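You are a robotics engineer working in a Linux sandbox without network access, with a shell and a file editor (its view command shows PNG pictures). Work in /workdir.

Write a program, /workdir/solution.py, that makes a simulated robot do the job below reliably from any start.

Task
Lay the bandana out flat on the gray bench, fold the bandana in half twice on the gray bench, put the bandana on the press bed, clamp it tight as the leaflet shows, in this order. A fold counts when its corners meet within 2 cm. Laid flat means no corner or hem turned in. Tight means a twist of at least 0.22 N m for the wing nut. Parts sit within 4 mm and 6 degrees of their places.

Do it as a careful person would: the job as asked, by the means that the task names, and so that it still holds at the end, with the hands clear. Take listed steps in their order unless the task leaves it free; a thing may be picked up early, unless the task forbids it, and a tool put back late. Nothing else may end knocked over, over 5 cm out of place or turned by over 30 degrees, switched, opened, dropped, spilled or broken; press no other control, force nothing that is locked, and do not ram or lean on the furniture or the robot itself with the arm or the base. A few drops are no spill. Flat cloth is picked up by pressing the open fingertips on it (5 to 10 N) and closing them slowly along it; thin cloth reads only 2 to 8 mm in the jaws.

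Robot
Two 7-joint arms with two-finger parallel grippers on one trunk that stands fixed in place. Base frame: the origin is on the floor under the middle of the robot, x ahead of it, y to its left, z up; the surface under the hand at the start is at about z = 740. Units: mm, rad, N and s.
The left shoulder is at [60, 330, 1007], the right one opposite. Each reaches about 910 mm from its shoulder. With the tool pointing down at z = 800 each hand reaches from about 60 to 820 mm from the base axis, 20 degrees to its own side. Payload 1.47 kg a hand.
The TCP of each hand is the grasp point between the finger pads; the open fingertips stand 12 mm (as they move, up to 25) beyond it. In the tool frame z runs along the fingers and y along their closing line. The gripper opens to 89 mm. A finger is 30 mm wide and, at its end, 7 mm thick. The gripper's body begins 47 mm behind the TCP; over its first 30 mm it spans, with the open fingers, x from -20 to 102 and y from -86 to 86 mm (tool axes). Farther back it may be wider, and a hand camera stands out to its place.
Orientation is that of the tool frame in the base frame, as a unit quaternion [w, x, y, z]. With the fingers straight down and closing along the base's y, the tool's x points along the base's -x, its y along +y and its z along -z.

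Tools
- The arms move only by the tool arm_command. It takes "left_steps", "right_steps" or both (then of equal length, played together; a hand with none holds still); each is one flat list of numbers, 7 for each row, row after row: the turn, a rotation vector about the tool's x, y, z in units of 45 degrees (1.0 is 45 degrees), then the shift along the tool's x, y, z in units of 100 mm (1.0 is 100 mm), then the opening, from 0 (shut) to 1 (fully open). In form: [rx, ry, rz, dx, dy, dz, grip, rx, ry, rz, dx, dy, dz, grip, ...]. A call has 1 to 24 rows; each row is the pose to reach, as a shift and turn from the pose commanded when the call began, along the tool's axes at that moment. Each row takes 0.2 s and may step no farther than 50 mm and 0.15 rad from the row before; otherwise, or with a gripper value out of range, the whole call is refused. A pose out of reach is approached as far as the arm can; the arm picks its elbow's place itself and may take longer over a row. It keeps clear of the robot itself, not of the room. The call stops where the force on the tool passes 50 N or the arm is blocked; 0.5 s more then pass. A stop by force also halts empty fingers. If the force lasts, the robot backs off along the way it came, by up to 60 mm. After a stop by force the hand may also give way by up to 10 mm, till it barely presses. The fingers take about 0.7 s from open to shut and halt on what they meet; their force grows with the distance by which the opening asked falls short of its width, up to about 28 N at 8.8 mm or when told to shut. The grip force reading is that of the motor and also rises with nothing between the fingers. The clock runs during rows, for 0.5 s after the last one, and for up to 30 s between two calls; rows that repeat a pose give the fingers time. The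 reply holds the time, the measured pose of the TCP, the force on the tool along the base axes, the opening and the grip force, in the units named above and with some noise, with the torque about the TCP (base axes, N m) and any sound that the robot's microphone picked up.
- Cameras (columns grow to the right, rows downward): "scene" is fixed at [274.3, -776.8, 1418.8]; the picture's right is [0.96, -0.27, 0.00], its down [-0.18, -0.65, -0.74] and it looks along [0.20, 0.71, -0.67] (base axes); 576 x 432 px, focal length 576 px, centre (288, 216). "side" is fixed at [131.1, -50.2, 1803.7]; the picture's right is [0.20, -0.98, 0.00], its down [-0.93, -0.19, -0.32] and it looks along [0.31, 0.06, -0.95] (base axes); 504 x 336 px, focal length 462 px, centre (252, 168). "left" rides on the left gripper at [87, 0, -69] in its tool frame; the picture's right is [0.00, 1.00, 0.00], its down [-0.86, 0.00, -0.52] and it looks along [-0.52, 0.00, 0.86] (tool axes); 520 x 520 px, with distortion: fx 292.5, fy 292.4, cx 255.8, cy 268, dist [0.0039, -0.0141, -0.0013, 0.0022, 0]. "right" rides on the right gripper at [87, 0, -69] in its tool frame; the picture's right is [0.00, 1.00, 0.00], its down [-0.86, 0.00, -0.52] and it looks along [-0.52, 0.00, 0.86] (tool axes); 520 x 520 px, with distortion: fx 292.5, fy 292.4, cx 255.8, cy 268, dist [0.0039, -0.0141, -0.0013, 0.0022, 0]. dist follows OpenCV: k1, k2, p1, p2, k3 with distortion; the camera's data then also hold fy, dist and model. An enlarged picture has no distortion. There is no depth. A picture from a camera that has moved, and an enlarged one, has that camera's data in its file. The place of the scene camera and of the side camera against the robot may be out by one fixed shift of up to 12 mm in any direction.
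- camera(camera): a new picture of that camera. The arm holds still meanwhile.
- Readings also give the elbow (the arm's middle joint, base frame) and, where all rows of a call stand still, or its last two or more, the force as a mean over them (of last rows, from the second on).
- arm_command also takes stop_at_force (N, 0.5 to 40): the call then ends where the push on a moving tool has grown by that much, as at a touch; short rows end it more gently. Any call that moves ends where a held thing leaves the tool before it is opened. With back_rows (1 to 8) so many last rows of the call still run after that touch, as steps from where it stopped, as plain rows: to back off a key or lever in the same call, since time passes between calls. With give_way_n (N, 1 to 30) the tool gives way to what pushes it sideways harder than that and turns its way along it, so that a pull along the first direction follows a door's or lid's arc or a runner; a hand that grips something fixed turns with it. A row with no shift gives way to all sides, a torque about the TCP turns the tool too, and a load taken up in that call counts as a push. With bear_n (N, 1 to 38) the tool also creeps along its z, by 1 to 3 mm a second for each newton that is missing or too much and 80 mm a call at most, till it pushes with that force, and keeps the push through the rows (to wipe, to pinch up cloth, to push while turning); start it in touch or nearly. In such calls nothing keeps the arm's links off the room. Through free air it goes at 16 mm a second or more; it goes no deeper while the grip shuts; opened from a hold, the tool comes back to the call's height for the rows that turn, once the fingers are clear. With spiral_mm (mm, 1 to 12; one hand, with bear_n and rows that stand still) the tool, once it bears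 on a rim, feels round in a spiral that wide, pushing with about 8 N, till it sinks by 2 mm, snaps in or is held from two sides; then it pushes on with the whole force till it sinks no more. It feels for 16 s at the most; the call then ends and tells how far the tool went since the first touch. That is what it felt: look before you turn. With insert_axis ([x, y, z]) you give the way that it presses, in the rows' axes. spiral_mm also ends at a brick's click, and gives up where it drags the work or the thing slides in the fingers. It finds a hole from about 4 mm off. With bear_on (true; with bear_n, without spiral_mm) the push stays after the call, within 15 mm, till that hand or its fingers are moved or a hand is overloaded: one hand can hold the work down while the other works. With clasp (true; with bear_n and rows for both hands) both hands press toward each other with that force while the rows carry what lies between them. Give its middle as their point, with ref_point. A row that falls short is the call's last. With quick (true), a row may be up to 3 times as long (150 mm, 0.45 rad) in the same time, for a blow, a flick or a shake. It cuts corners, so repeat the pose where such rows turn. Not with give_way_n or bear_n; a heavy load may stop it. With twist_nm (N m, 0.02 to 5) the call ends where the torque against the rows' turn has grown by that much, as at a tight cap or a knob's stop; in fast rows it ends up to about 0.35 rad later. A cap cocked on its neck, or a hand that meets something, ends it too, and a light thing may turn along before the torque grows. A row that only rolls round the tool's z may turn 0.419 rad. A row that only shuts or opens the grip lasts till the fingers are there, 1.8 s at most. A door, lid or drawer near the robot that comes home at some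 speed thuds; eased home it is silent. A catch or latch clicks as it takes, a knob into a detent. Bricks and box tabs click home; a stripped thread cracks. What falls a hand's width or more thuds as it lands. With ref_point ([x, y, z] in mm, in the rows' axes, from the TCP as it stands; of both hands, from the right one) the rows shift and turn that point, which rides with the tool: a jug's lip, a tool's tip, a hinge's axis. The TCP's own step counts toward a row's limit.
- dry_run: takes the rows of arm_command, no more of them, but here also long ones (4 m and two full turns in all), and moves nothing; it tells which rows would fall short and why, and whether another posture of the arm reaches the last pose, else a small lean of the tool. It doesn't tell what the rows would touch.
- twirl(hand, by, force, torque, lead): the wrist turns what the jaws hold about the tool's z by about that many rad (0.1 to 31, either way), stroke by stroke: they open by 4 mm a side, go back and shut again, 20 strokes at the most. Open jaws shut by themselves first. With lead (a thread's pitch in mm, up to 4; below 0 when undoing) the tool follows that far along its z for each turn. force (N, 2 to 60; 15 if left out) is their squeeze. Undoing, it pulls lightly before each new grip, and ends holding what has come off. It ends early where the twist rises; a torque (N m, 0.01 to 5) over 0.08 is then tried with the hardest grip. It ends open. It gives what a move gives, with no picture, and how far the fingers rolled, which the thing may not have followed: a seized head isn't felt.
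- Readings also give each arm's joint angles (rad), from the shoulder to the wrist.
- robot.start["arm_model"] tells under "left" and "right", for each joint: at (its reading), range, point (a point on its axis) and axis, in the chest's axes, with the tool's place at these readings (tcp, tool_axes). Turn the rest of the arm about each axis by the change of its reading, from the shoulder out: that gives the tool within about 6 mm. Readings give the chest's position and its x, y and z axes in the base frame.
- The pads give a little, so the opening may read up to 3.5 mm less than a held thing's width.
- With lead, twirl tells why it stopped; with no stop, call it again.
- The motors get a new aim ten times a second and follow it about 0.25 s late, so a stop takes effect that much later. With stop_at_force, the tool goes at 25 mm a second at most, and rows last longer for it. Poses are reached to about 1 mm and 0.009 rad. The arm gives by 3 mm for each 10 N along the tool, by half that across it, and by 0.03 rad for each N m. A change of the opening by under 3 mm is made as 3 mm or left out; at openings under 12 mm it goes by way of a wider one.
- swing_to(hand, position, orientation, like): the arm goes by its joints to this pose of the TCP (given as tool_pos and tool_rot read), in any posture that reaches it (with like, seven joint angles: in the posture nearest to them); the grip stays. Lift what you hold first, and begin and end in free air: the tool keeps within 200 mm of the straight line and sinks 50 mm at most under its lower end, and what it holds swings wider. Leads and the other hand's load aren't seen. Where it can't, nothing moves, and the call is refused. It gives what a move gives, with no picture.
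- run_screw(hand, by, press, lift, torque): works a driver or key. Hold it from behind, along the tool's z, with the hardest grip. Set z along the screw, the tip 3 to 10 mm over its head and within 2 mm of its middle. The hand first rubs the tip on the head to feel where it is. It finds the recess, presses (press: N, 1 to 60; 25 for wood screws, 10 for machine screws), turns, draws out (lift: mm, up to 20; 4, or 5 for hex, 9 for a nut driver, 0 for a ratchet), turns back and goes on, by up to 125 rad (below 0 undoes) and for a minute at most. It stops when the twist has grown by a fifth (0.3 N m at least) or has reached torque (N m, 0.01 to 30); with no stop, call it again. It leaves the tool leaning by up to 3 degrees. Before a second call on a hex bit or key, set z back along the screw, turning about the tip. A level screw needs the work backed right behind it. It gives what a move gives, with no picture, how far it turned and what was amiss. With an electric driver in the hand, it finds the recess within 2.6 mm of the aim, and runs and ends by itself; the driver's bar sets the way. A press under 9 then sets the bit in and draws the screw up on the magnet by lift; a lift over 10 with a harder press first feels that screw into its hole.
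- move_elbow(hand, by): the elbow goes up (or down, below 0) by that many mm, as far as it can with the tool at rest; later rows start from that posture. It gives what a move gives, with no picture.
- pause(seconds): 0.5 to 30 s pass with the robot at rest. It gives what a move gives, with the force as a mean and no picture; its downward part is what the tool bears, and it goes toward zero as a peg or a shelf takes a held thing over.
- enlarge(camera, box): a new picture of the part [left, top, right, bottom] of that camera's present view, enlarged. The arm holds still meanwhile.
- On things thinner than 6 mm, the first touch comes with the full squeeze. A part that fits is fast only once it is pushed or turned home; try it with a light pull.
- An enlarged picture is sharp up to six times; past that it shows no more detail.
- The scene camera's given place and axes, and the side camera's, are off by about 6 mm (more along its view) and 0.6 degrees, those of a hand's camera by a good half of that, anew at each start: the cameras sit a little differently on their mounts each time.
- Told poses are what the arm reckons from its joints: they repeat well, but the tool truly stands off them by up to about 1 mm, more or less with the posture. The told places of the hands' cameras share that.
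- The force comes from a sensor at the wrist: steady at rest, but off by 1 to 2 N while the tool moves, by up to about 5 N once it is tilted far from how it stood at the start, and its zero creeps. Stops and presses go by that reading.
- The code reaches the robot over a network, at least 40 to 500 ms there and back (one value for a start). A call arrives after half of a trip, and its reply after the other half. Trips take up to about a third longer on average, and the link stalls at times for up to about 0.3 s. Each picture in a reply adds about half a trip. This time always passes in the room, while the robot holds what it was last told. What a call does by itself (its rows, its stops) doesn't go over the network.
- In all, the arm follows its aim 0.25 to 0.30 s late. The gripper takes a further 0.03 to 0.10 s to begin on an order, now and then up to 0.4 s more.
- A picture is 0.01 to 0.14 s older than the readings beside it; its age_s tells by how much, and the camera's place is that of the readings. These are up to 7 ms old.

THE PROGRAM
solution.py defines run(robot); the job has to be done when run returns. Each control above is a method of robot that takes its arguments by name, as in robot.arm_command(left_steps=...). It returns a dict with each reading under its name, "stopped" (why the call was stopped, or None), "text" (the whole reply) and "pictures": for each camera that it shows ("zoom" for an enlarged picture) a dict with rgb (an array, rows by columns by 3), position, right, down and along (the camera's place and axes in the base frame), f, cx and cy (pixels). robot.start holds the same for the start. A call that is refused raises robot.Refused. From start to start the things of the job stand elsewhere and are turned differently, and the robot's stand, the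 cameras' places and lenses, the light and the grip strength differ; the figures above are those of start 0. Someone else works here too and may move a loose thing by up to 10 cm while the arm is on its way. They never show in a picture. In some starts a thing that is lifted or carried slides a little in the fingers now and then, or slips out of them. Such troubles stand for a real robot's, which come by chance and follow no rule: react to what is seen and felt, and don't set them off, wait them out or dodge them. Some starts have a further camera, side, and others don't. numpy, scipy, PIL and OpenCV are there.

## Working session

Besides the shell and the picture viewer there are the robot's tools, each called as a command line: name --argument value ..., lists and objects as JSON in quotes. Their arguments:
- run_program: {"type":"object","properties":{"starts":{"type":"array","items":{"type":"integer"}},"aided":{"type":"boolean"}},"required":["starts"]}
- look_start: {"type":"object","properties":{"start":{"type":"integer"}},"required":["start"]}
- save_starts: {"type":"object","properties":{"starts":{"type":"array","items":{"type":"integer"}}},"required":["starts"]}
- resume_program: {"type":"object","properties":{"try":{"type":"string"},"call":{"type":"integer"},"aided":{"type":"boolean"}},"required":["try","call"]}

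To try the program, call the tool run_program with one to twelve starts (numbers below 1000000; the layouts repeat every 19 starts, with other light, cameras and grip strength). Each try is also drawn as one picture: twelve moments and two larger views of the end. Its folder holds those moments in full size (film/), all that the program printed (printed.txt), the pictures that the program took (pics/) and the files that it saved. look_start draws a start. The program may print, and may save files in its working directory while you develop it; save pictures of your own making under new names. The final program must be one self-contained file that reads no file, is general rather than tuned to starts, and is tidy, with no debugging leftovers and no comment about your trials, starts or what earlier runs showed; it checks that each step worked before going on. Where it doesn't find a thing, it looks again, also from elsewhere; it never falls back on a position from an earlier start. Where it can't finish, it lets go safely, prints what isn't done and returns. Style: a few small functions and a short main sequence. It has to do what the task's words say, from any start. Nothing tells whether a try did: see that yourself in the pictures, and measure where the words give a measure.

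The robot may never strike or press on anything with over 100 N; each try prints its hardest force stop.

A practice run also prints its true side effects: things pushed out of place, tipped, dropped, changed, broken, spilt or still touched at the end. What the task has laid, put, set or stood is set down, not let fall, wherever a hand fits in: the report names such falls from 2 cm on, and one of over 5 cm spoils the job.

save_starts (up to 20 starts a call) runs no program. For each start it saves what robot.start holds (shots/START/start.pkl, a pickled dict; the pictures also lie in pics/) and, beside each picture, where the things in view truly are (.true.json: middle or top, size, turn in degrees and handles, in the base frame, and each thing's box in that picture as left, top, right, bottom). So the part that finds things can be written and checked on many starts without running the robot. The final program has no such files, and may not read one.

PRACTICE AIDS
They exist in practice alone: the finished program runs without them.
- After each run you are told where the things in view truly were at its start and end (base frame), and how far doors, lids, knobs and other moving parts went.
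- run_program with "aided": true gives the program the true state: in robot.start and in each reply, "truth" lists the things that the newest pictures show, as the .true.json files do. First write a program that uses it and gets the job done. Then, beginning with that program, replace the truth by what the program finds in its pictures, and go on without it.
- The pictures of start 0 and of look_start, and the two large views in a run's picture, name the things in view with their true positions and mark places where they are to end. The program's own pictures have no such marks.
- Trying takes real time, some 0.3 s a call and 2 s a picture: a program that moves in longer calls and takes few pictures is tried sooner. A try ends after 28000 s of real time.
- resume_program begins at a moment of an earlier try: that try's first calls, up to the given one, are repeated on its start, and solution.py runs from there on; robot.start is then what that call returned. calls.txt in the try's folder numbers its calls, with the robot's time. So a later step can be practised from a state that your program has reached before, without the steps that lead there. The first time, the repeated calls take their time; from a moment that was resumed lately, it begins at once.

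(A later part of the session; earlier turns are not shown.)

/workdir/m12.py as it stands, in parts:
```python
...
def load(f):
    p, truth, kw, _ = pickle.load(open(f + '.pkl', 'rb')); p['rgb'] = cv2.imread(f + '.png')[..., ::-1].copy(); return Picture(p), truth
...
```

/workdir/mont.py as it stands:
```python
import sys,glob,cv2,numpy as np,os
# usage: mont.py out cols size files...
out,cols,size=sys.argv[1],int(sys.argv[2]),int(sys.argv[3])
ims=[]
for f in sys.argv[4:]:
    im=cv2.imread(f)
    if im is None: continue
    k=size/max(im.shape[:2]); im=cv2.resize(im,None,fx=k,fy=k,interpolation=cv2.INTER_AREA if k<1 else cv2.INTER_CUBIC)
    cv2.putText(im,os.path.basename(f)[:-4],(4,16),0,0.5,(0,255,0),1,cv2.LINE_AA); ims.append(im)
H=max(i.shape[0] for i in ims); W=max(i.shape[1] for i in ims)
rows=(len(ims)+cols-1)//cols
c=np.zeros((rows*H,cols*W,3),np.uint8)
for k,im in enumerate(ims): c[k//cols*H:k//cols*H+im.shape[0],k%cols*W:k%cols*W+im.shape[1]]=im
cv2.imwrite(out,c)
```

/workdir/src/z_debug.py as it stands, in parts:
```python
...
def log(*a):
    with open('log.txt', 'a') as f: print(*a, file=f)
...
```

```bash
cd /workdir; cat > tab.py <<'E'
import sys,re,glob,os
n=sys.argv[1] if len(sys.argv)>1 else sorted({d.split('/')[1].split('_')[0] for d in glob.glob('runs/*')})[-1]
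for d in sorted(glob.glob(f'runs/{n}_*'),key=lambda s:int(s.split('start')[1])):
    if not os.path.exists(d+'/log.txt'): continue
    out=[];clock=0;looks=0
    for l in open(d+'/log.txt'):
        m=re.match(r'\d+ \w+ ([\d.]+) ',l)
        if m: clock=float(m.group(1))
        if l.startswith('VAR'): out.append(l.strip().split(' ',2)[2])
        if l.startswith('CORNERS'):
            tag=l.split()[1]
            if tag=='look': looks+=1; continue
            v=[int(x) for x in re.findall(r'(?:d\d\d|max) (\d+)',l)]
            if tag=='fold1': out.append('looks %d t%d f1 %s'%(looks,clock,sorted(v[:4])[:2])); looks=0
            elif tag in('fold2','dressed','towed','bed') or tag.startswith('x'): out.append('%s %d'%(tag,v[4]))
        if l.startswith('RESULT'): out.append('w'+'/'.join(re.findall(r"': ([\d.]+)",l)))
        if l.startswith('SPAN'): out.append('sp %.0f>%.0f'%tuple(map(float,l.split()[1:3])))
        if l.startswith('TROUBLE'): out.append(l.strip()[:50])
    print(d.split('start')[1],'|',' | '.join(out),'| end t%d'%clock)
E
python3 tab.py; grep -vE '^[0-9]+ (arm_c|swing|pic)' runs/035_start30/log.txt | cut -c1-170 | head -70
```

```text
19 | {'tilt': 20} | looks 12 t484 f1 [4, 4] | w3.1/3.6 | sp 130>153 | fold2 17 | dressed 16 | towed 14 | bed 14 | end t595
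20 | {'tilt': 0} | looks 5 t261 f1 [6, 9] | w2.3/3.1 | sp 130>152 | fold2 17 | dressed 18 | towed 22 | bed 21 | end t847
21 | {'tilt': 20} | looks 5 t254 f1 [4, 5] | w3.1/2.9 | sp 131>152 | fold2 12 | dressed 12 | towed 12 | bed 12 | end t839
22 | {'tilt': 20} | looks 7 t298 f1 [3, 3] | w3.2/2.9 | sp 129>148 | fold2 21 | dressed 18 | towed 12 | bed 12 | end t916
23 | {'tilt': 0} | looks 7 t325 f1 [4, 7] | w3.0/2.7 | sp 129>153 | fold2 55 | dressed 52 | towed 13 | bed 14 | end t852
24 | {'tilt': 0} | looks 4 t233 f1 [4, 6] | w3.6/2.9 | sp 127>143 | fold2 55 | dressed 55 | towed 56 | bed 56 | end t869
25 | {'tilt': 0} | looks 7 t338 f1 [5, 5] | w2.9/2.9 | sp 131>151 | fold2 33 | dressed 30 | towed 23 | bed 21 | end t760
26 | {'tilt': 20} | looks 7 t307 f1 [7, 9] | w2.9/2.9 | sp 128>149 | fold2 44 | dressed 43 | towed 11 | bed 11 | end t754
27 | {'tilt': 20} | looks 8 t347 f1 [5, 5] | w3.3/2.9 | sp 130>154 | fold2 12 | dressed 13 | towed 14 | bed 14 | end t756
28 | {'tilt': 20} | looks 4 t205 f1 [5, 8] | w3.2/3.2 | sp 128>151 | fold2 35 | dressed 31 | towed 24 | bed 24 | end t886
30 | {'tilt': 0} | end t556
31 | {'tilt': 20} | looks 8 t334 f1 [2, 7] | w12.3/3.2 | w2.9/3.2 | sp 130>161 | fold2 31 | TROUBLE the folded bandana cannot be gripped | end t516
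CLOSER right stud 0.84 [ 392.2 -280.9] off 5.2 0 0 0.96
CLOSER right stud 0.84 [ 393.9 -287.6] off 5.4 0 0 0.96
CALIBRATED right [ 393.1 -284.2] [ 3.3 -0.8  0. ]
CLOSER right stud 0.88 [ 673.4 -283.7] off 4.3 0 0 0.96
CLOSER right stud 0.84 [ 672.9 -283.6] off 3.8 0 0 0.96
CALIBRATED right [ 673.1 -283.7] [ 3.3 -0.6  0. ]
TILE collar [-85. 685.] 0.88 [432.2 396.8] 0
CHECK 0.89
CLOSER left collar 0.90 [432.  398.8] off 2.0 0 0 1.04
CLOSER left collar 0.88 [427.  395.6] off 5.9 0 0 1.04
CLOSER left collar 0.88 [430.2 402.8] off 4.4 0 0 1.04
CALIBRATED left [428.6 399.2] [-3.6 -1.6 -0. ]
VAR 1 {'tilt': 0}
free 308.0 318.0 700 [ 533.1 -283.9]
SHEET box 200 147 area 0.176 short [ 1. 60.  6. 11.] sides [206. 186. 139. 131.] skew 149 wave 35
CORNERS look [[465, 128, 747], [525, 82, 741], [629, -33, 741], [534, 80, 779]] d01 76 d23 152 d03 90 d12 155 max 230 top 801 open 0.18 [550  53 761]
PINCH 0 [(44, 5.1, [-0.0, 0.0])]
SHEET box 360 142 area 0.295 short [50.  9. 40. 29.] sides [354. 104. 378. 132.] skew 106 wave 43
CORNERS look [[616, -125, 751], [556, 25, 767], [449, 111, 741], [499, -30, 747]] d01 162 d23 150 d03 151 d12 140 max 289 top 782 open 0.30 [579 -34 752]
PINCH 0 [(44, 5.1, [1.0, 0.0]), (44, 0.0, [-0.0, 0.0])]
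PINCH 1 [(52, 0.0, [0.0, 0.0])]
PINCH 2 [(60, 0.0, [0.0, 0.0])]
PINCH 3 [(60, 9.9, [0.0, -1.0])]
gaps [58, 58, 58, 58] {'left': 270, 'right': -90} [1 0]
span 328.32967227103074
SHEET box 373 154 area 0.328 short [ 7. 36.  8.  3.] sides [238. 204. 340.  82.] skew 170 wave 29
CORNERS look [[426, 116, 741], [500, 49, 741], [692, -127, 741], [531, -19, 742]] d01 100 d23 194 d03 171 d12 260 max 360 top 775 open 0.34 [548 -23 750]
PINCH 0 [(44, 5.1, [0.0, 0.0]), (44, 0.0, [-0.0, 0.0])]
PINCH 1 [(52, 0.0, [0.0, 0.0])]
PINCH 2 [(60, 1.6, [0.0, -1.0])]
gaps [62, 62, 62, 62] {'left': 270, 'right': -270} [1 0]
span 208.17365348128266
SHEET box 319 177 area 0.358 short [16. 26. 33.  5.] sides [215. 241. 274. 156.] skew 155 wave 33
CORNERS look [[500, 239, 741], [494, 148, 742], [593, -40, 752], [532, 21, 742]] d01 91 d23 87 d03 220 d12 213 max 294 top 774 open 0.36 [593  87 748]
PINCH 0 [(44, 6.7, [0.0, 0.0]), (44, 5.6, [-1.0, -0.0])]
gaps [166, 132, 105, 95] {'left': 270, 'right': -90} [-1  0]
span 386.9313808184369
SHEET box 396 177 area 0.341 short [ 15.   5.  10. 132.] sides [399. 197. 265. 180.] skew 104 wave 111
CORNERS look [[525, 233, 745], [576, -40, 741], [427, -156, 741], [550, -19, 741]] d01 278 d23 184 d03 253 d12 189 max 401 top 768 open 0.35 [492  14 747]
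PINCH 0 [(44, 2.9, [-0.0, 0.0]), (44, 2.4, [0.0, -0.0])]
gaps [227, 227, 227, 227] {'left': 270, 'right': -270} [-1  0]
span 400.47905537095346
SHEET box 458 196 area 0.415 short [  3.  18. 136. 142.] sides [475. 157. 458. 159.] skew 14 wave 119
CORNERS look [[610, 211, 753], [610, -45, 741], [372, -173, 750], [550, -16, 742]] d01 256 d23 237 d03 235 d12 270 max 452 top 770 open 0.43 [501   9 745]
PINCH 0 [(44, 0.0, [-0.0, 0.0]), (44, 0.0, [0.0, -0.0])]
PINCH 1 [(52, 2.4, [-0.0, 0.0]), (52, 2.9, [-0.0, 0.0])]
gaps [104, 80, 62, 56] {'left': 270, 'right': -90} [1 0]
span 269.2124532933782
SHEET box 327 320 area 0.770 short [ 0.  3. 13.  6.] sides [266. 297. 317. 300.] skew 78 wave 37
CORNERS look [[388, 233, 741], [678, 155, 741], [671, -126, 742], [429, -71, 760]] d01 300 d23 249 d03 307 d12 281 max 457 top 765 open 0.76 [541  52 745]
PINCH 0 [(44, 1.9, [0.0, 0.0]), (44, 5.1, [-0.0, -0.0])]
gaps [139, 139, 138, 138] {'left': 270, 'right': -270} [-1  0]
span 269.264759992657
SHEET box 335 331 area 0.947 short [25.  1. 13.  1.] sides [334. 325. 309. 313.] skew 7 wave 7
CORNERS look [[330, 182, 741], [622, 157, 741], [651, -153, 745], [341, -124, 756]] d01 293 d23 312 d03 307 d12 311 max 464 top 756 open 0.94 [481  13 742]
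STROKE right touch 740.4 [ 339.8 -126.1  735.2 -226.4   -0.1    1.4   69.8] 70.1 [0.3 0.4 5. ]
STROKE left touch 739.9 [619.7 153.1 739.1 136.3   0.   -1.9  46.9] 47.7 [-0.5 -0.5  4.6]
SHEET box 332 327 area 0.938 short [ 3.  0. 12.  0.] sides [329. 320. 306. 308.] skew 4 wave 9
CORNERS look [[330, 182, 741], [619, 154, 741], [651, -153, 746], [324, -139, 757]] d01 290 d23 327 d03 321 d12 309 max 464 top 757 open 0.92 [482  13 742]
PINCH 0 [(44, 1.9, [-0.0, 0.0]), (44, 1.9, [-0.0, -0.0])]
gaps [82, 98, 98, 98] {'left': 90, 'right': -270} [1 0]
span 299.60207294674814
SHEET box 336 298 area 0.865 short [ 1. 10.  9.  0.] sides [329. 279. 321. 295.] skew 7 wave 5
CORNERS look [[352, 174, 746], [398, -137, 753], [623, -131, 750], [622, 188, 755]] d01 314 d23 319 d03 271 d12 225 max 408 top 763 open 0.84 [526  22 742]
PINCH 0 [(44, 2.4, [-0.0, 0.0]), (44, 1.9, [-0.0, -0.0])]
gaps [66, 66, 66, 66] {'left': 270, 'right': -90} [-1  0]
span 265.8598491716861
SHEET box 331 303 area 0.850 short [ 2.  1.  2. 10.] sides [298. 291. 323. 295.] skew 32 wave 4
CORNERS look [[336, -117, 745], [643, -94, 753], [654, 164, 755], [349, 142, 742]] d01 308 d23 306 d03 259 d12 258 max 424 top 758 open 0.84 [492  49 743]
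PINCH 0 [(44, 1.9, [-0.0, 0.0]), (44, 5.6, [-0.0, -0.0])]
```

```bash
cd /workdir; python3 mont.py v/a.png 6 300 $(ls -v runs/035_start30/c*.png) $(ls -v runs/035_start19/c*.png)
```

```text
(no output)
```

View /workdir/v/a.png

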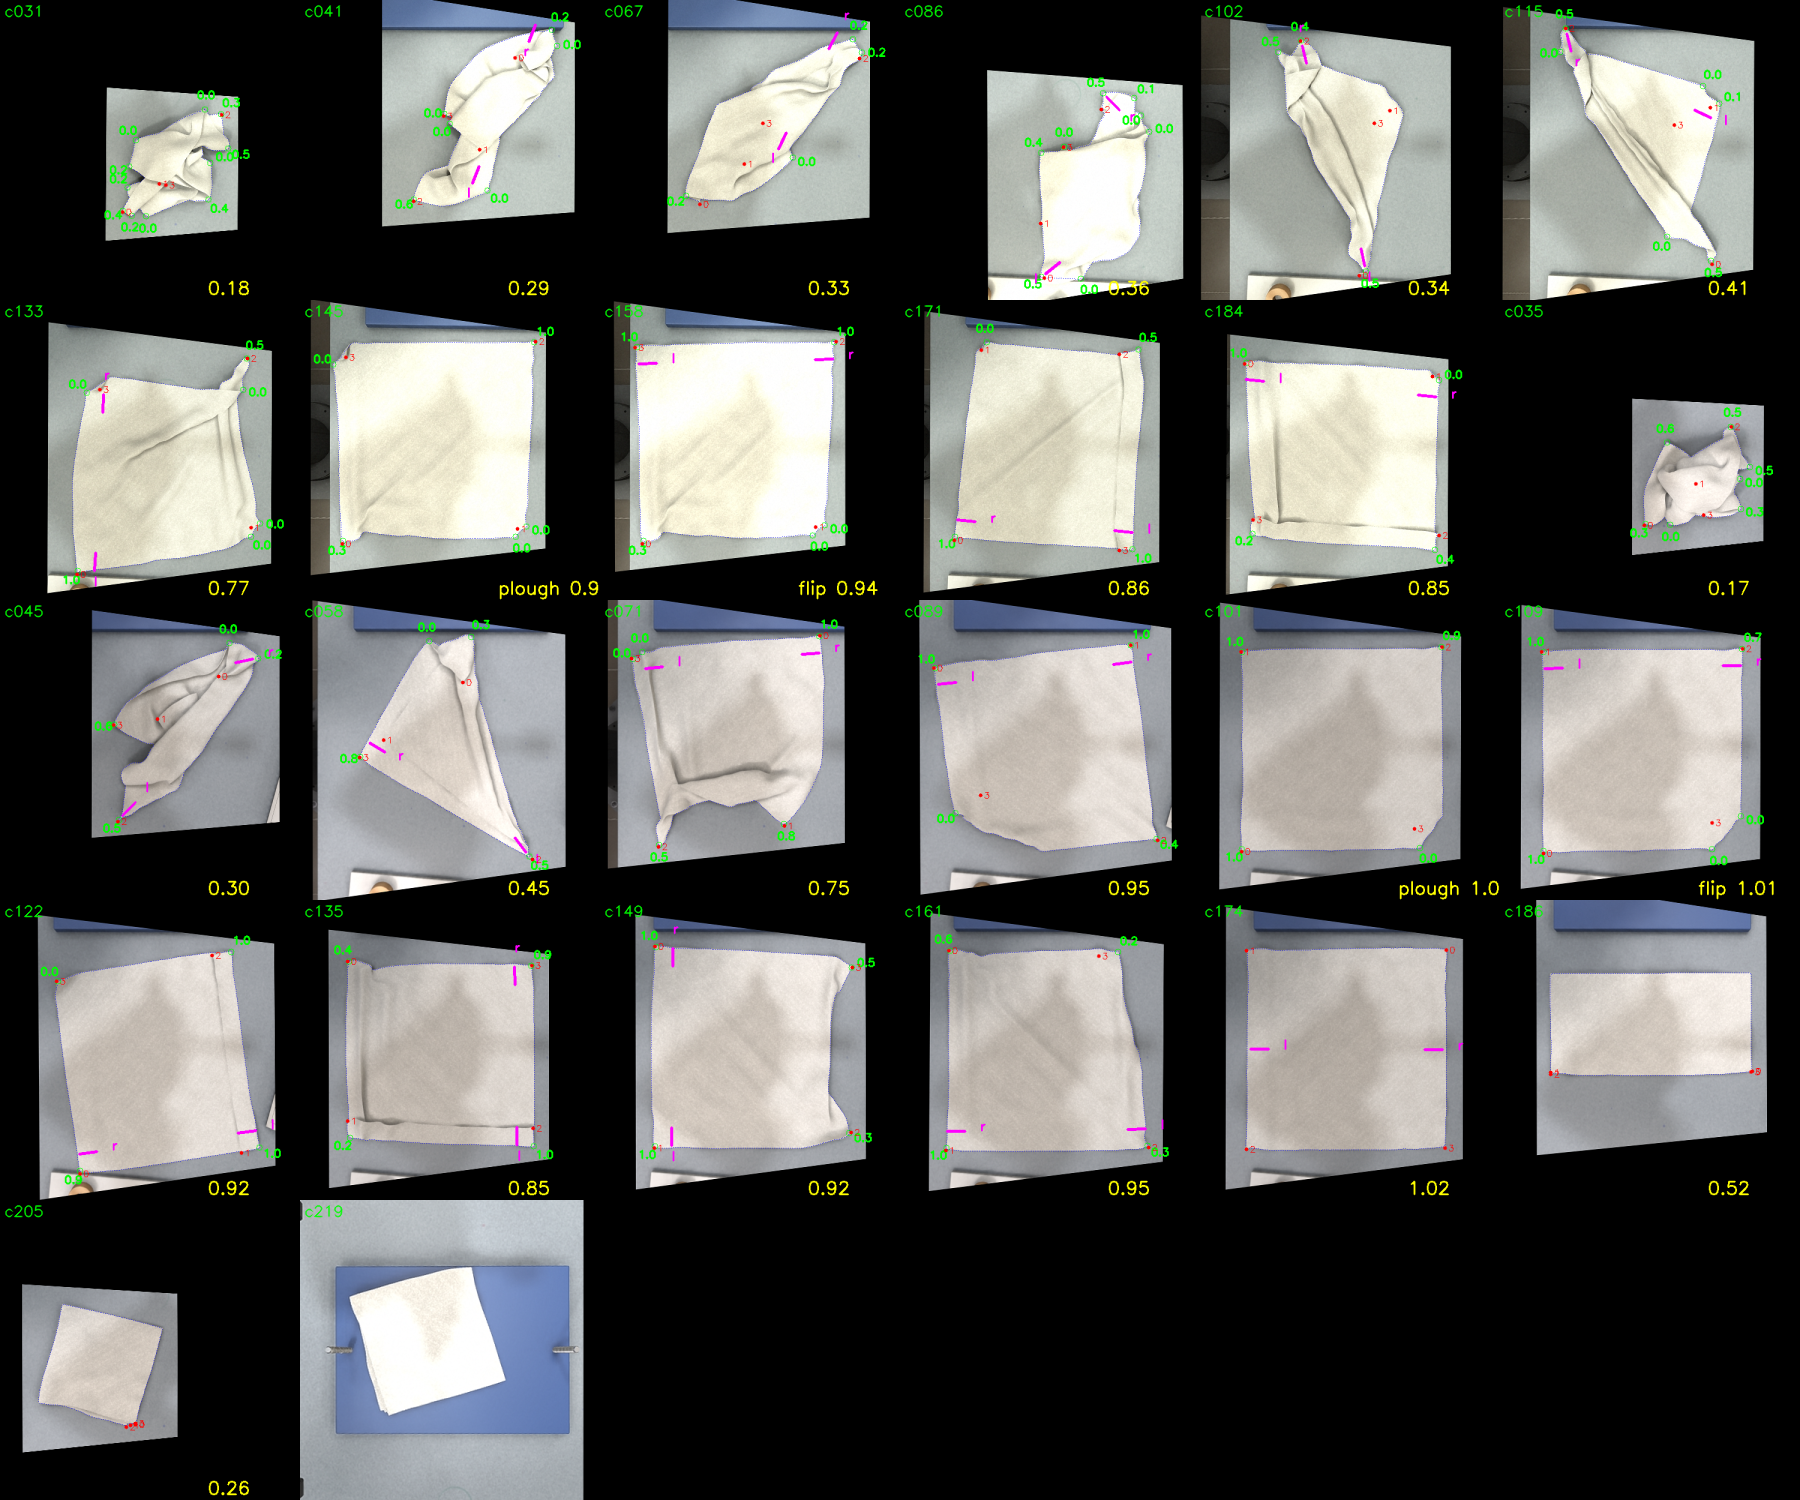

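```bash
cd /workdir; for d in $(ls -dv runs/035_*); do echo $d; grep -E '^CORNERS (fold1|shut|hang|laid|fold2)|^hands' $d/log.txt | tail -6 | cut -c1-150; done
```

```text
runs/035_start19
CORNERS fold1 [[600, 10, 741], [264, 12, 741], [265, 14, 744], [597, 11, 743]] d01 336 d23 332 d03 4 d12 4 max 336 top 750 open 0.49 [430 -65 742]
CORNERS shut [[547, -18, 741], [319, -22, 741], [320, -20, 746], [544, -17, 743]] d01 228 d23 224 d03 4 d12 5 max 228 top 844 open 0.32 [432 -86 766]
CORNERS hang [[614, 82, 778], [604, 88, 781], [597, 91, 785], [630, 76, 790]] d01 12 d23 37 d03 21 d12 9 max 37 top 936 open 0.07 [583   2 839]
hands [586.2  69.6 892.1 270.    0.1  24.9   0. ] [ 585.9  -79.9  892.7 -270.     0.   -25.     0. ]
CORNERS laid [[401, 98, 742], [393, 98, 741], [387, 101, 741], [398, 96, 748]] d01 8 d23 14 d03 7 d12 7 max 14 top 799 open 0.22 [350   3 749]
CORNERS fold2 [[406, 98, 743], [397, 99, 741], [390, 102, 741], [405, 96, 744]] d01 9 d23 16 d03 2 d12 8 max 17 top 760 open 0.26 [347   4 743]
runs/035_start20
CORNERS fold1 [[598, 110, 741], [593, 114, 741], [259, 115, 748], [265, 113, 741]] d01 6 d23 9 d03 333 d12 334 max 339 top 756 open 0.50 [429  36 742]
CORNERS shut [[555, 76, 741], [548, 81, 741], [321, 102, 746], [324, 96, 741]] d01 9 d23 8 d03 232 d12 228 max 235 top 843 open 0.33 [434  18 765]
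CORNERS hang [[594, 181, 775], [636, 186, 801], [591, 195, 775], [593, 182, 777]] d01 50 d23 13 d03 2 d12 53 max 53 top 928 open 0.09 [604  98 839]
hands [598.2 169.7 892.6 270.    0.   25.    0. ] [ 598.2   21.1  893.9 -270.    -0.   -25.1    0. ]
CORNERS laid [[429, 185, 744], [419, 184, 744], [421, 198, 745], [421, 180, 743]] d01 10 d23 18 d03 9 d12 14 max 18 top 789 open 0.23 [370  96 750]
CORNERS fold2 [[431, 185, 744], [421, 184, 744], [421, 198, 743], [422, 181, 743]] d01 10 d23 17 d03 10 d12 14 max 17 top 778 open 0.26 [368  96 747]
runs/035_start21
CORNERS fold1 [[640, 161, 741], [635, 163, 741], [300, 166, 741], [304, 166, 741]] d01 5 d23 4 d03 336 d12 335 max 340 top 756 open 0.51 [469  85 742]
CORNERS shut [[566, 142, 741], [561, 143, 741], [352, 135, 742], [355, 134, 741]] d01 5 d23 3 d03 211 d12 209 max 214 top 843 open 0.32 [464  66 766]
CORNERS hang [[640, 233, 779], [646, 233, 790], [620, 245, 785], [631, 236, 780]] d01 13 d23 15 d03 10 d12 29 max 29 top 939 open 0.09 [635 153 842]
hands [636.6 219.6 893.7 270.    0.   25.    0. ] [ 636.4   70.7  892.  -269.9   -0.   -25.     0. ]
CORNERS laid [[454, 248, 743], [448, 244, 746], [447, 247, 741], [456, 239, 741]] d01 8 d23 12 d03 9 d12 6 max 12 top 801 open 0.22 [402 151 749]
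CORNERS fold2 [[460, 249, 742], [456, 246, 744], [451, 248, 741], [460, 240, 741]] d01 5 d23 12 d03 9 d12 6 max 12 top 765 open 0.26 [399 153 744]
runs/035_start22
CORNERS fold1 [[641, 66, 742], [641, 63, 741], [306, 65, 741], [308, 67, 742]] d01 3 d23 3 d03 333 d12 335 max 335 top 748 open 0.49 [473 -13 741]
CORNERS shut [[577, 41, 742], [577, 38, 741], [370, 42, 741], [372, 44, 742]] d01 3 d23 3 d03 205 d12 207 max 207 top 844 open 0.31 [472 -31 766]
CORNERS hang [[669, 144, 795], [664, 137, 788], [665, 138, 791], [654, 138, 794]] d01 11 d23 11 d03 16 d12 3 max 16 top 942 open 0.07 [633  52 844]
hands [634.7 118.6 893.9 270.   -0.1  25.    0. ] [ 634.4  -26.6  893.4 -269.9    0.1  -25.1    0. ]
CORNERS laid [[455, 149, 743], [450, 146, 742], [447, 146, 742], [433, 146, 741]] d01 6 d23 14 d03 22 d12 3 max 22 top 802 open 0.22 [400  52 749]
CORNERS fold2 [[457, 149, 743], [453, 147, 742], [449, 147, 742], [436, 147, 741]] d01 5 d23 13 d03 21 d12 4 max 21 top 758 open 0.26 [396  52 743]
runs/035_start23
CORNERS fold1 [[261, 112, 742], [595, 112, 741], [596, 116, 741], [267, 115, 744]] d01 334 d23 329 d03 7 d12 4 max 335 top 752 open 0.49 [430  36 742]
CORNERS shut [[296, 68, 742], [558, 73, 741], [557, 78, 741], [301, 70, 744]] d01 262 d23 256 d03 6 d12 5 max 262 top 844 open 0.34 [431  13 763]
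CORNERS hang [[605, 181, 765], [620, 181, 768], [633, 192, 781], [592, 177, 771]] d01 15 d23 45 d03 15 d12 21 max 45 top 926 open 0.08 [600 101 833]
hands [598.7 169.9 894.1 269.9   0.   25.    0. ] [ 598.3   20.   893.5 -270.     0.   -25.     0. ]
CORNERS laid [[437, 189, 741], [439, 190, 741], [439, 192, 742], [398, 153, 741]] d01 2 d23 57 d03 53 d12 2 max 57 top 783 open 0.23 [373 101 746]
CORNERS fold2 [[438, 189, 741], [441, 190, 741], [440, 191, 742], [399, 154, 741]] d01 3 d23 55 d03 52 d12 2 max 55 top 765 open 0.26 [372 101 744]
runs/035_start24
CORNERS fold1 [[261, 168, 742], [588, 162, 742], [594, 164, 741], [262, 164, 741]] d01 327 d23 332 d03 4 d12 6 max 333 top 748 open 0.49 [428  86 741]
CORNERS shut [[308, 144, 742], [540, 121, 742], [556, 120, 741], [304, 132, 741]] d01 233 d23 252 d03 13 d12 16 max 252 top 842 open 0.33 [428  65 763
CORNERS hang [[608, 237, 772], [607, 216, 784], [602, 209, 764], [606, 227, 768]] d01 24 d23 19 d03 11 d12 22 max 30 top 929 open 0.09 [602 150 837]
hands [597.9 215.5 893.1 270.1   0.   25.    0. ] [ 597.8   75.5  893.7 -270.     0.1  -25.     0. ]
CORNERS laid [[397, 257, 741], [405, 237, 742], [433, 216, 743], [416, 239, 741]] d01 22 d23 29 d03 26 d12 35 max 55 top 788 open 0.23 [366 150 749]
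CORNERS fold2 [[399, 257, 741], [407, 237, 742], [435, 216, 743], [418, 239, 741]] d01 22 d23 29 d03 26 d12 35 max 55 top 765 open 0.26 [363 149 746]
runs/035_start25
CORNERS fold1 [[598, 118, 745], [267, 115, 742], [262, 113, 741], [597, 115, 741]] d01 331 d23 335 d03 5 d12 5 max 336 top 750 open 0.49 [431  37 742]
CORNERS shut [[557, 80, 745], [300, 70, 743], [295, 70, 741], [556, 76, 741]] d01 257 d23 261 d03 6 d12 5 max 262 top 843 open 0.34 [430  12 764]
CORNERS hang [[630, 182, 781], [607, 177, 778], [615, 182, 770], [620, 180, 775]] d01 24 d23 7 d03 12 d12 12 max 24 top 926 open 0.09 [599  98 836]
hands [598.8 169.  893.4 270.   -0.   24.9   0. ] [ 598.7   21.   893.  -269.9   -0.1  -24.9    0. ]
CORNERS laid [[441, 187, 746], [408, 195, 741], [422, 197, 741], [432, 186, 742]] d01 34 d23 15 d03 10 d12 14 max 34 top 785 open 0.24 [371  98 747]
CORNERS fold2 [[443, 187, 746], [411, 195, 741], [425, 196, 741], [435, 185, 742]] d01 33 d23 15 d03 9 d12 14 max 33 top 766 open 0.27 [369  99 744]
runs/035_start26
CORNERS fold1 [[302, 112, 741], [306, 113, 749], [641, 115, 742], [637, 109, 741]] d01 9 d23 7 d03 335 d12 335 max 339 top 754 open 0.50 [471  35 742]
CORNERS shut [[352, 81, 741], [357, 81, 748], [587, 81, 741], [586, 76, 741]] d01 9 d23 5 d03 234 d12 230 max 235 top 844 open 0.33 [470  14 765]
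CORNERS hang [[645, 190, 775], [634, 189, 786], [681, 196, 794], [677, 180, 779]] d01 16 d23 22 d03 34 d12 48 max 48 top 936 open 0.07 [643 101 840]
hands [643.7 167.7 893.8 270.   -0.1  25.    0. ] [ 643.7   21.6  893.5 -270.    -0.   -25.1    0. ]
CORNERS laid [[462, 197, 741], [429, 170, 741], [460, 201, 742], [465, 192, 742]] d01 43 d23 10 d03 6 d12 44 max 44 top 796 open 0.22 [410 103 748]
CORNERS fold2 [[464, 198, 741], [430, 172, 741], [463, 201, 743], [467, 193, 742]] d01 43 d23 9 d03 6 d12 44 max 44 top 757 open 0.26 [407 103 743]
runs/035_start27
CORNERS fold1 [[339, 216, 743], [670, 211, 748], [675, 209, 749], [343, 214, 742]] d01 331 d23 332 d03 5 d12 5 max 336 top 756 open 0.49 [509 136 742]
CORNERS shut [[393, 182, 743], [619, 177, 746], [624, 174, 748], [395, 181, 742]] d01 226 d23 229 d03 2 d12 6 max 231 top 843 open 0.32 [509 114 767]
CORNERS hang [[689, 289, 780], [712, 282, 797], [707, 280, 784], [689, 286, 778]] d01 29 d23 20 d03 4 d12 14 max 30 top 934 open 0.08 [670 200 838]
hands [670.  269.8 892.9 270.   -0.1  24.9   0. ] [ 669.9  119.1  891.7 -270.1   -0.1  -25.     0. ]
CORNERS laid [[487, 296, 741], [485, 290, 748], [493, 291, 750], [494, 291, 742]] d01 9 d23 8 d03 9 d12 8 max 12 top 796 open 0.22 [438 200 749]
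CORNERS fold2 [[489, 297, 741], [488, 292, 748], [495, 292, 750], [497, 291, 742]] d01 9 d23 8 d03 10 d12 7 max 12 top 761 open 0.26 [435 201 744]
runs/035_start28
CORNERS fold1 [[263, 165, 746], [597, 163, 742], [602, 162, 741], [268, 161, 741]] d01 334 d23 334 d03 8 d12 5 max 339 top 748 open 0.51 [432  85 741]
CORNERS shut [[314, 128, 746], [542, 132, 742], [548, 131, 741], [318, 124, 741]] d01 228 d23 230 d03 8 d12 6 max 234 top 843 open 0.32 [431  64 765]
CORNERS hang [[578, 228, 780], [607, 229, 783], [606, 232, 774], [603, 235, 779]] d01 29 d23 7 d03 26 d12 10 max 29 top 937 open 0.07 [598 150 840]
hands [597.9 219.2 893.6 270.1  -0.   25.    0. ] [ 598.1   70.8  894.  -270.    -0.1  -25.     0. ]
CORNERS laid [[388, 243, 741], [416, 245, 743], [421, 247, 741], [403, 236, 742]] d01 28 d23 21 d03 17 d12 6 max 33 top 796 open 0.22 [363 150 748]
CORNERS fold2 [[389, 245, 741], [419, 244, 743], [424, 246, 741], [404, 237, 742]] d01 30 d23 22 d03 17 d12 6 max 35 top 758 open 0.26 [359 149 744]
runs/035_start30
runs/035_start31
CORNERS shut [[642, 116, 741], [394, 125, 741], [394, 126, 741], [636, 121, 742]] d01 248 d23 242 d03 8 d12 1 max 248 top 843 open 0.33 [513  62 764]
CORNERS shut [[611, 117, 741], [418, 125, 741], [419, 126, 741], [605, 122, 742]] d01 193 d23 186 d03 8 d12 1 max 193 top 862 open 0.27 [512  60 774]
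CORNERS hang [[701, 235, 784], [695, 236, 804], [694, 238, 806], [700, 230, 797]] d01 21 d23 13 d03 14 d12 3 max 23 top 949 open 0.07 [669 151 848]
hands [669.9 224.  894.4 270.1  -0.1  25.    0. ] [ 670.2   66.5  893.5 -270.    -0.   -25.1    0. ]
CORNERS laid [[484, 248, 741], [460, 248, 742], [454, 254, 741], [474, 245, 744]] d01 24 d23 22 d03 11 d12 9 max 31 top 805 open 0.23 [425 152 749]
CORNERS fold2 [[485, 248, 741], [461, 247, 742], [454, 253, 741], [477, 245, 743]] d01 24 d23 24 d03 9 d12 9 max 31 top 773 open 0.27 [419 153 745]
```

```bash
cd /workdir; fs=""; for s in 21 23 24 25 26 28 31; do d=runs/035_start$s; n=$(grep -B1 -E '^CORNERS (hang|laid)|^CORNERS shut' $d/log.txt | grep pic | tail -3 | cut -d' ' -f1); for k in $n; do fs="$fs $d/p$(printf %03d $k).png"; done; k=$(grep -B3 -E '^CORNERS fold2' $d/log.txt | grep pic | tail -1 | cut -d' ' -f1); fs="$fs $d/p$(printf %03d $k).png"; done; python3 mont.py v/a.png 8 240 $fs
```

```text
(no output)
```

View /workdir/v/a.png

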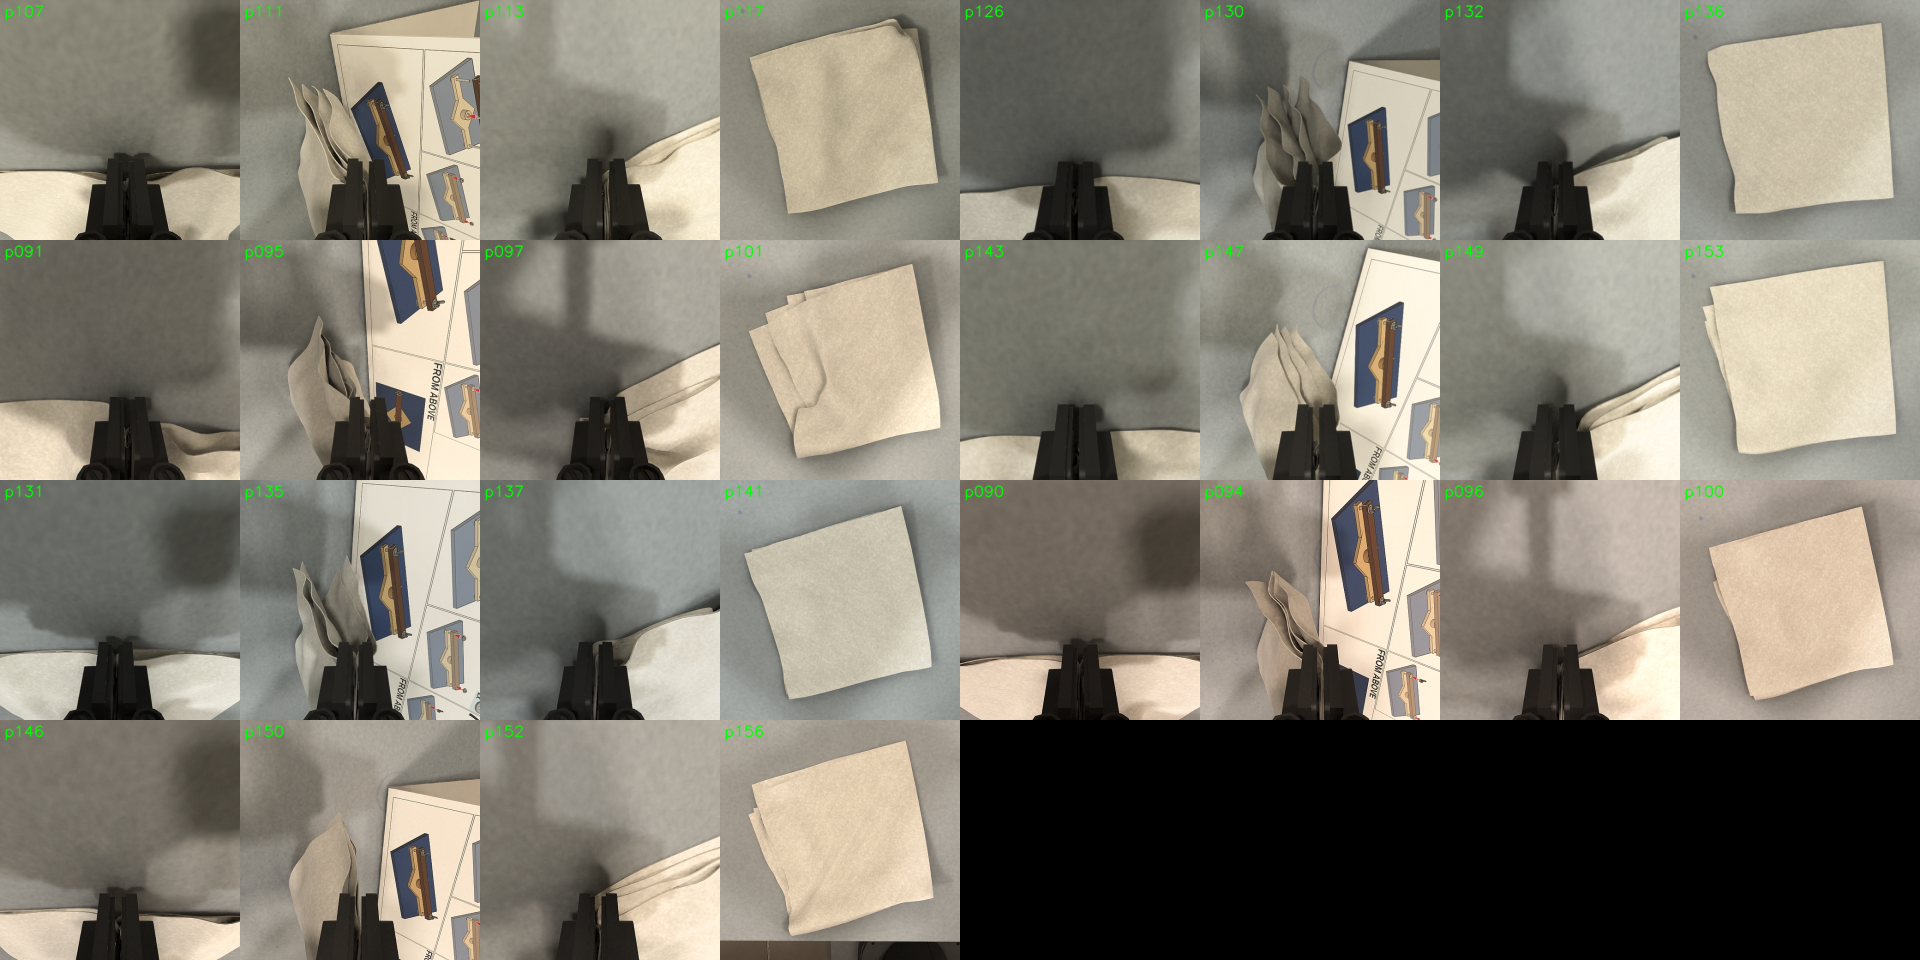

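```bash
cd /workdir; ls start0/pics shots | head -40; python3 mont.py v/a.png 2 800 start0/pics/000_scene.png start0/pics/000_side.png; cat fake.py | head -60; cat t2.py | head -40
```

```text
shots:
0
1
10
11
12
13
14
15
16
17
18
2
3
4
5
6
7
8
9

start0/pics:
000_left.json
000_left.png
000_right.json
000_right.png
000_scene.json
000_scene.png
000_side.json
000_side.png
# kinematic stand-in for the robot, to check motion code offline
import pickle, numpy as np
from scipy.spatial.transform import Rotation as Rot
class Fake:
    class Refused(Exception): pass
    def __init__(s, i=0):
        s.start = pickle.load(open(f'/workdir/shots/{i}/start.pkl','rb')); s.r = {k:v for k,v in s.start.items() if k!='pictures'}; s.r['pictures']={}; s.trace=[]
    def arm_command(s, **kw):
        for h in ('left','right'):
            if h+'_steps' not in kw: continue
            rows=np.array(kw[h+'_steps']).reshape(-1,7); assert 1<=len(rows)<=24
            k=3 if kw.get('quick') else 1
            d=np.diff(np.vstack([np.zeros(7),rows]),axis=0)
            Rs=Rot.from_rotvec(np.vstack([np.zeros(3),rows[:,:3]*np.pi/4])); da=(Rs[:-1].inv()*Rs[1:]).as_rotvec()
            bad=(np.linalg.norm(da,axis=1)>0.15*k)&~((np.linalg.norm(da[:,:2],axis=1)<1e-3)&(abs(da[:,2])<0.419))
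            if np.linalg.norm(d[:,3:6],axis=1).max()>0.5*k or bad.any(): raise s.Refused(f'step {np.linalg.norm(d[:,3:6],axis=1).max()} {np.linalg.norm(da,axis=1).max()}')
            w,x,y,z=s.r[h+'_tool_rot']; R=Rot.from_quat([x,y,z,w])
            s.r[h+'_tool_pos']=list(np.array(s.r[h+'_tool_pos'])+R.apply(rows[-1,3:6]*100)); q=(R*Rs[-1]).as_quat(); s.r[h+'_tool_rot']=[q[3],*q[:3]]; s.r[h+'_width']=rows[-1,6]*89
        s.r['clock']+=len(rows)*.2+.7
        return dict(s.r)
    def swing_to(s, hand, position, orientation, like=None):
        s.r[hand+'_tool_pos']=position; s.r[hand+'_tool_rot']=orientation; return dict(s.r)
    def enlarge(s, camera, box): return {'pictures':{'zoom':s.start['pictures'][camera]},'text':''}
exec(open('solution.py').read())
from fake import Fake
log=lambda *a:None
def at(start,ahead,span,direction,yaws,x,z,lean=25):
    poses = side_by_side(start + x * ahead, span, direction, BENCH + z, yaws)
    return {h: but(p, roll=lean * np.sign(way(p[3] - 90) @ ahead)) for h, p in poses.items()}
for i,press in [(0,(433,-335)),(5,(433,-185)),(2,(483,-185)),(14,(483,-335)),(8,(533,-135)),(11,(533,-285)),(12,(533,-185))]:
    arms=Arms(Fake(i)); yard=Yard(arms,np.array(press,float)); out=[]
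    def rep(ps): return (round(arms.gap(ps)), int(max(abs(arms.chain[h].leaning(p)-p)[4:6].max() for h,p in ps.items())))
    for sq in (0,180):
        out.append([rep(at(yard.middle+[0,165],way(-90),292,sq,{'left':180,'right':-180},*q)) for q in ((120,187,15),(0,177),(100,135),(215,50),(290,9),(325,65))])
    out.append([rep(at(np.array([min(670,press[0]+165),yard.middle[1]+20]),way(180),130,90,{'left':270,'right':-270},*q)) for q in ((120,187,15),(0,153),(100,108),(195,45),(285,9),(320,65))])
    print(press); [print('   ',o) for o in out]
```

View /workdir/v/a.png

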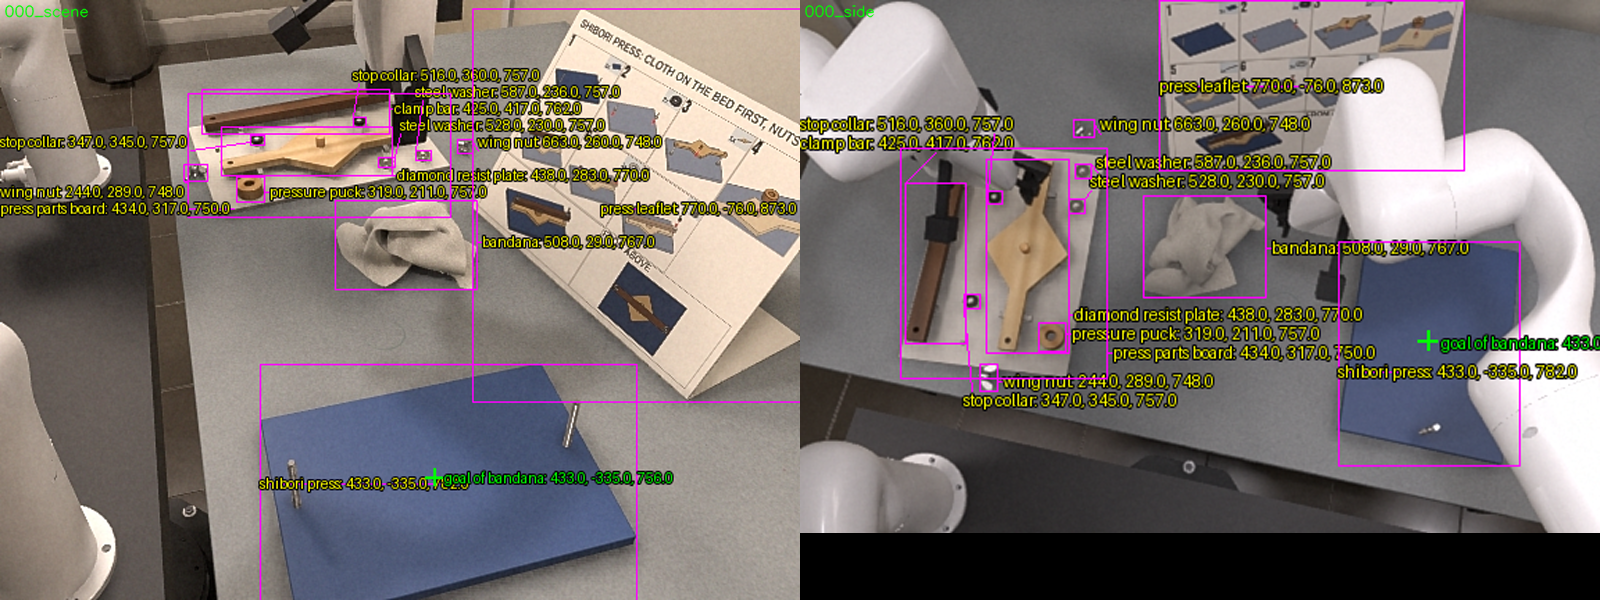

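```bash
cd /workdir; cat > flat_mont.py <<'E'
import sys,glob,re,pickle,cv2,numpy as np
# rows: starts; columns: looks with area>0.7 up to the flat one
rows=[]
for pat in sys.argv[2:]:
  for d in sorted(glob.glob('runs/'+pat),key=lambda s:int(s.split('start')[1])):
    ims=[]
    for f in sorted(glob.glob(d+'/c[0-9]*.pkl')):
        o,t=pickle.load(open(f,'rb')); a=cv2.contourArea(np.float32(o))/330**2
        if a>0.72:
            im=cv2.resize(cv2.imread(f[:-3]+'png'),(int(sys.argv[1]),)*2,interpolation=cv2.INTER_AREA); cv2.putText(im,d[5:].replace('_start','/')+' '+f[-7:-4],(2,14),0,0.5,(0,255,0),1); ims.append(im)
    rows+=ims
n=1900//int(sys.argv[1]); rows+= [rows[0]*0]*(-len(rows)%n)
cv2.imwrite('v/a.png',np.vstack([np.hstack(rows[i:i+n]) for i in range(0,len(rows),n)]))
E
python3 flat_mont.py 235 '035_start2*' '035_start31'
```

```text
(no output)
```

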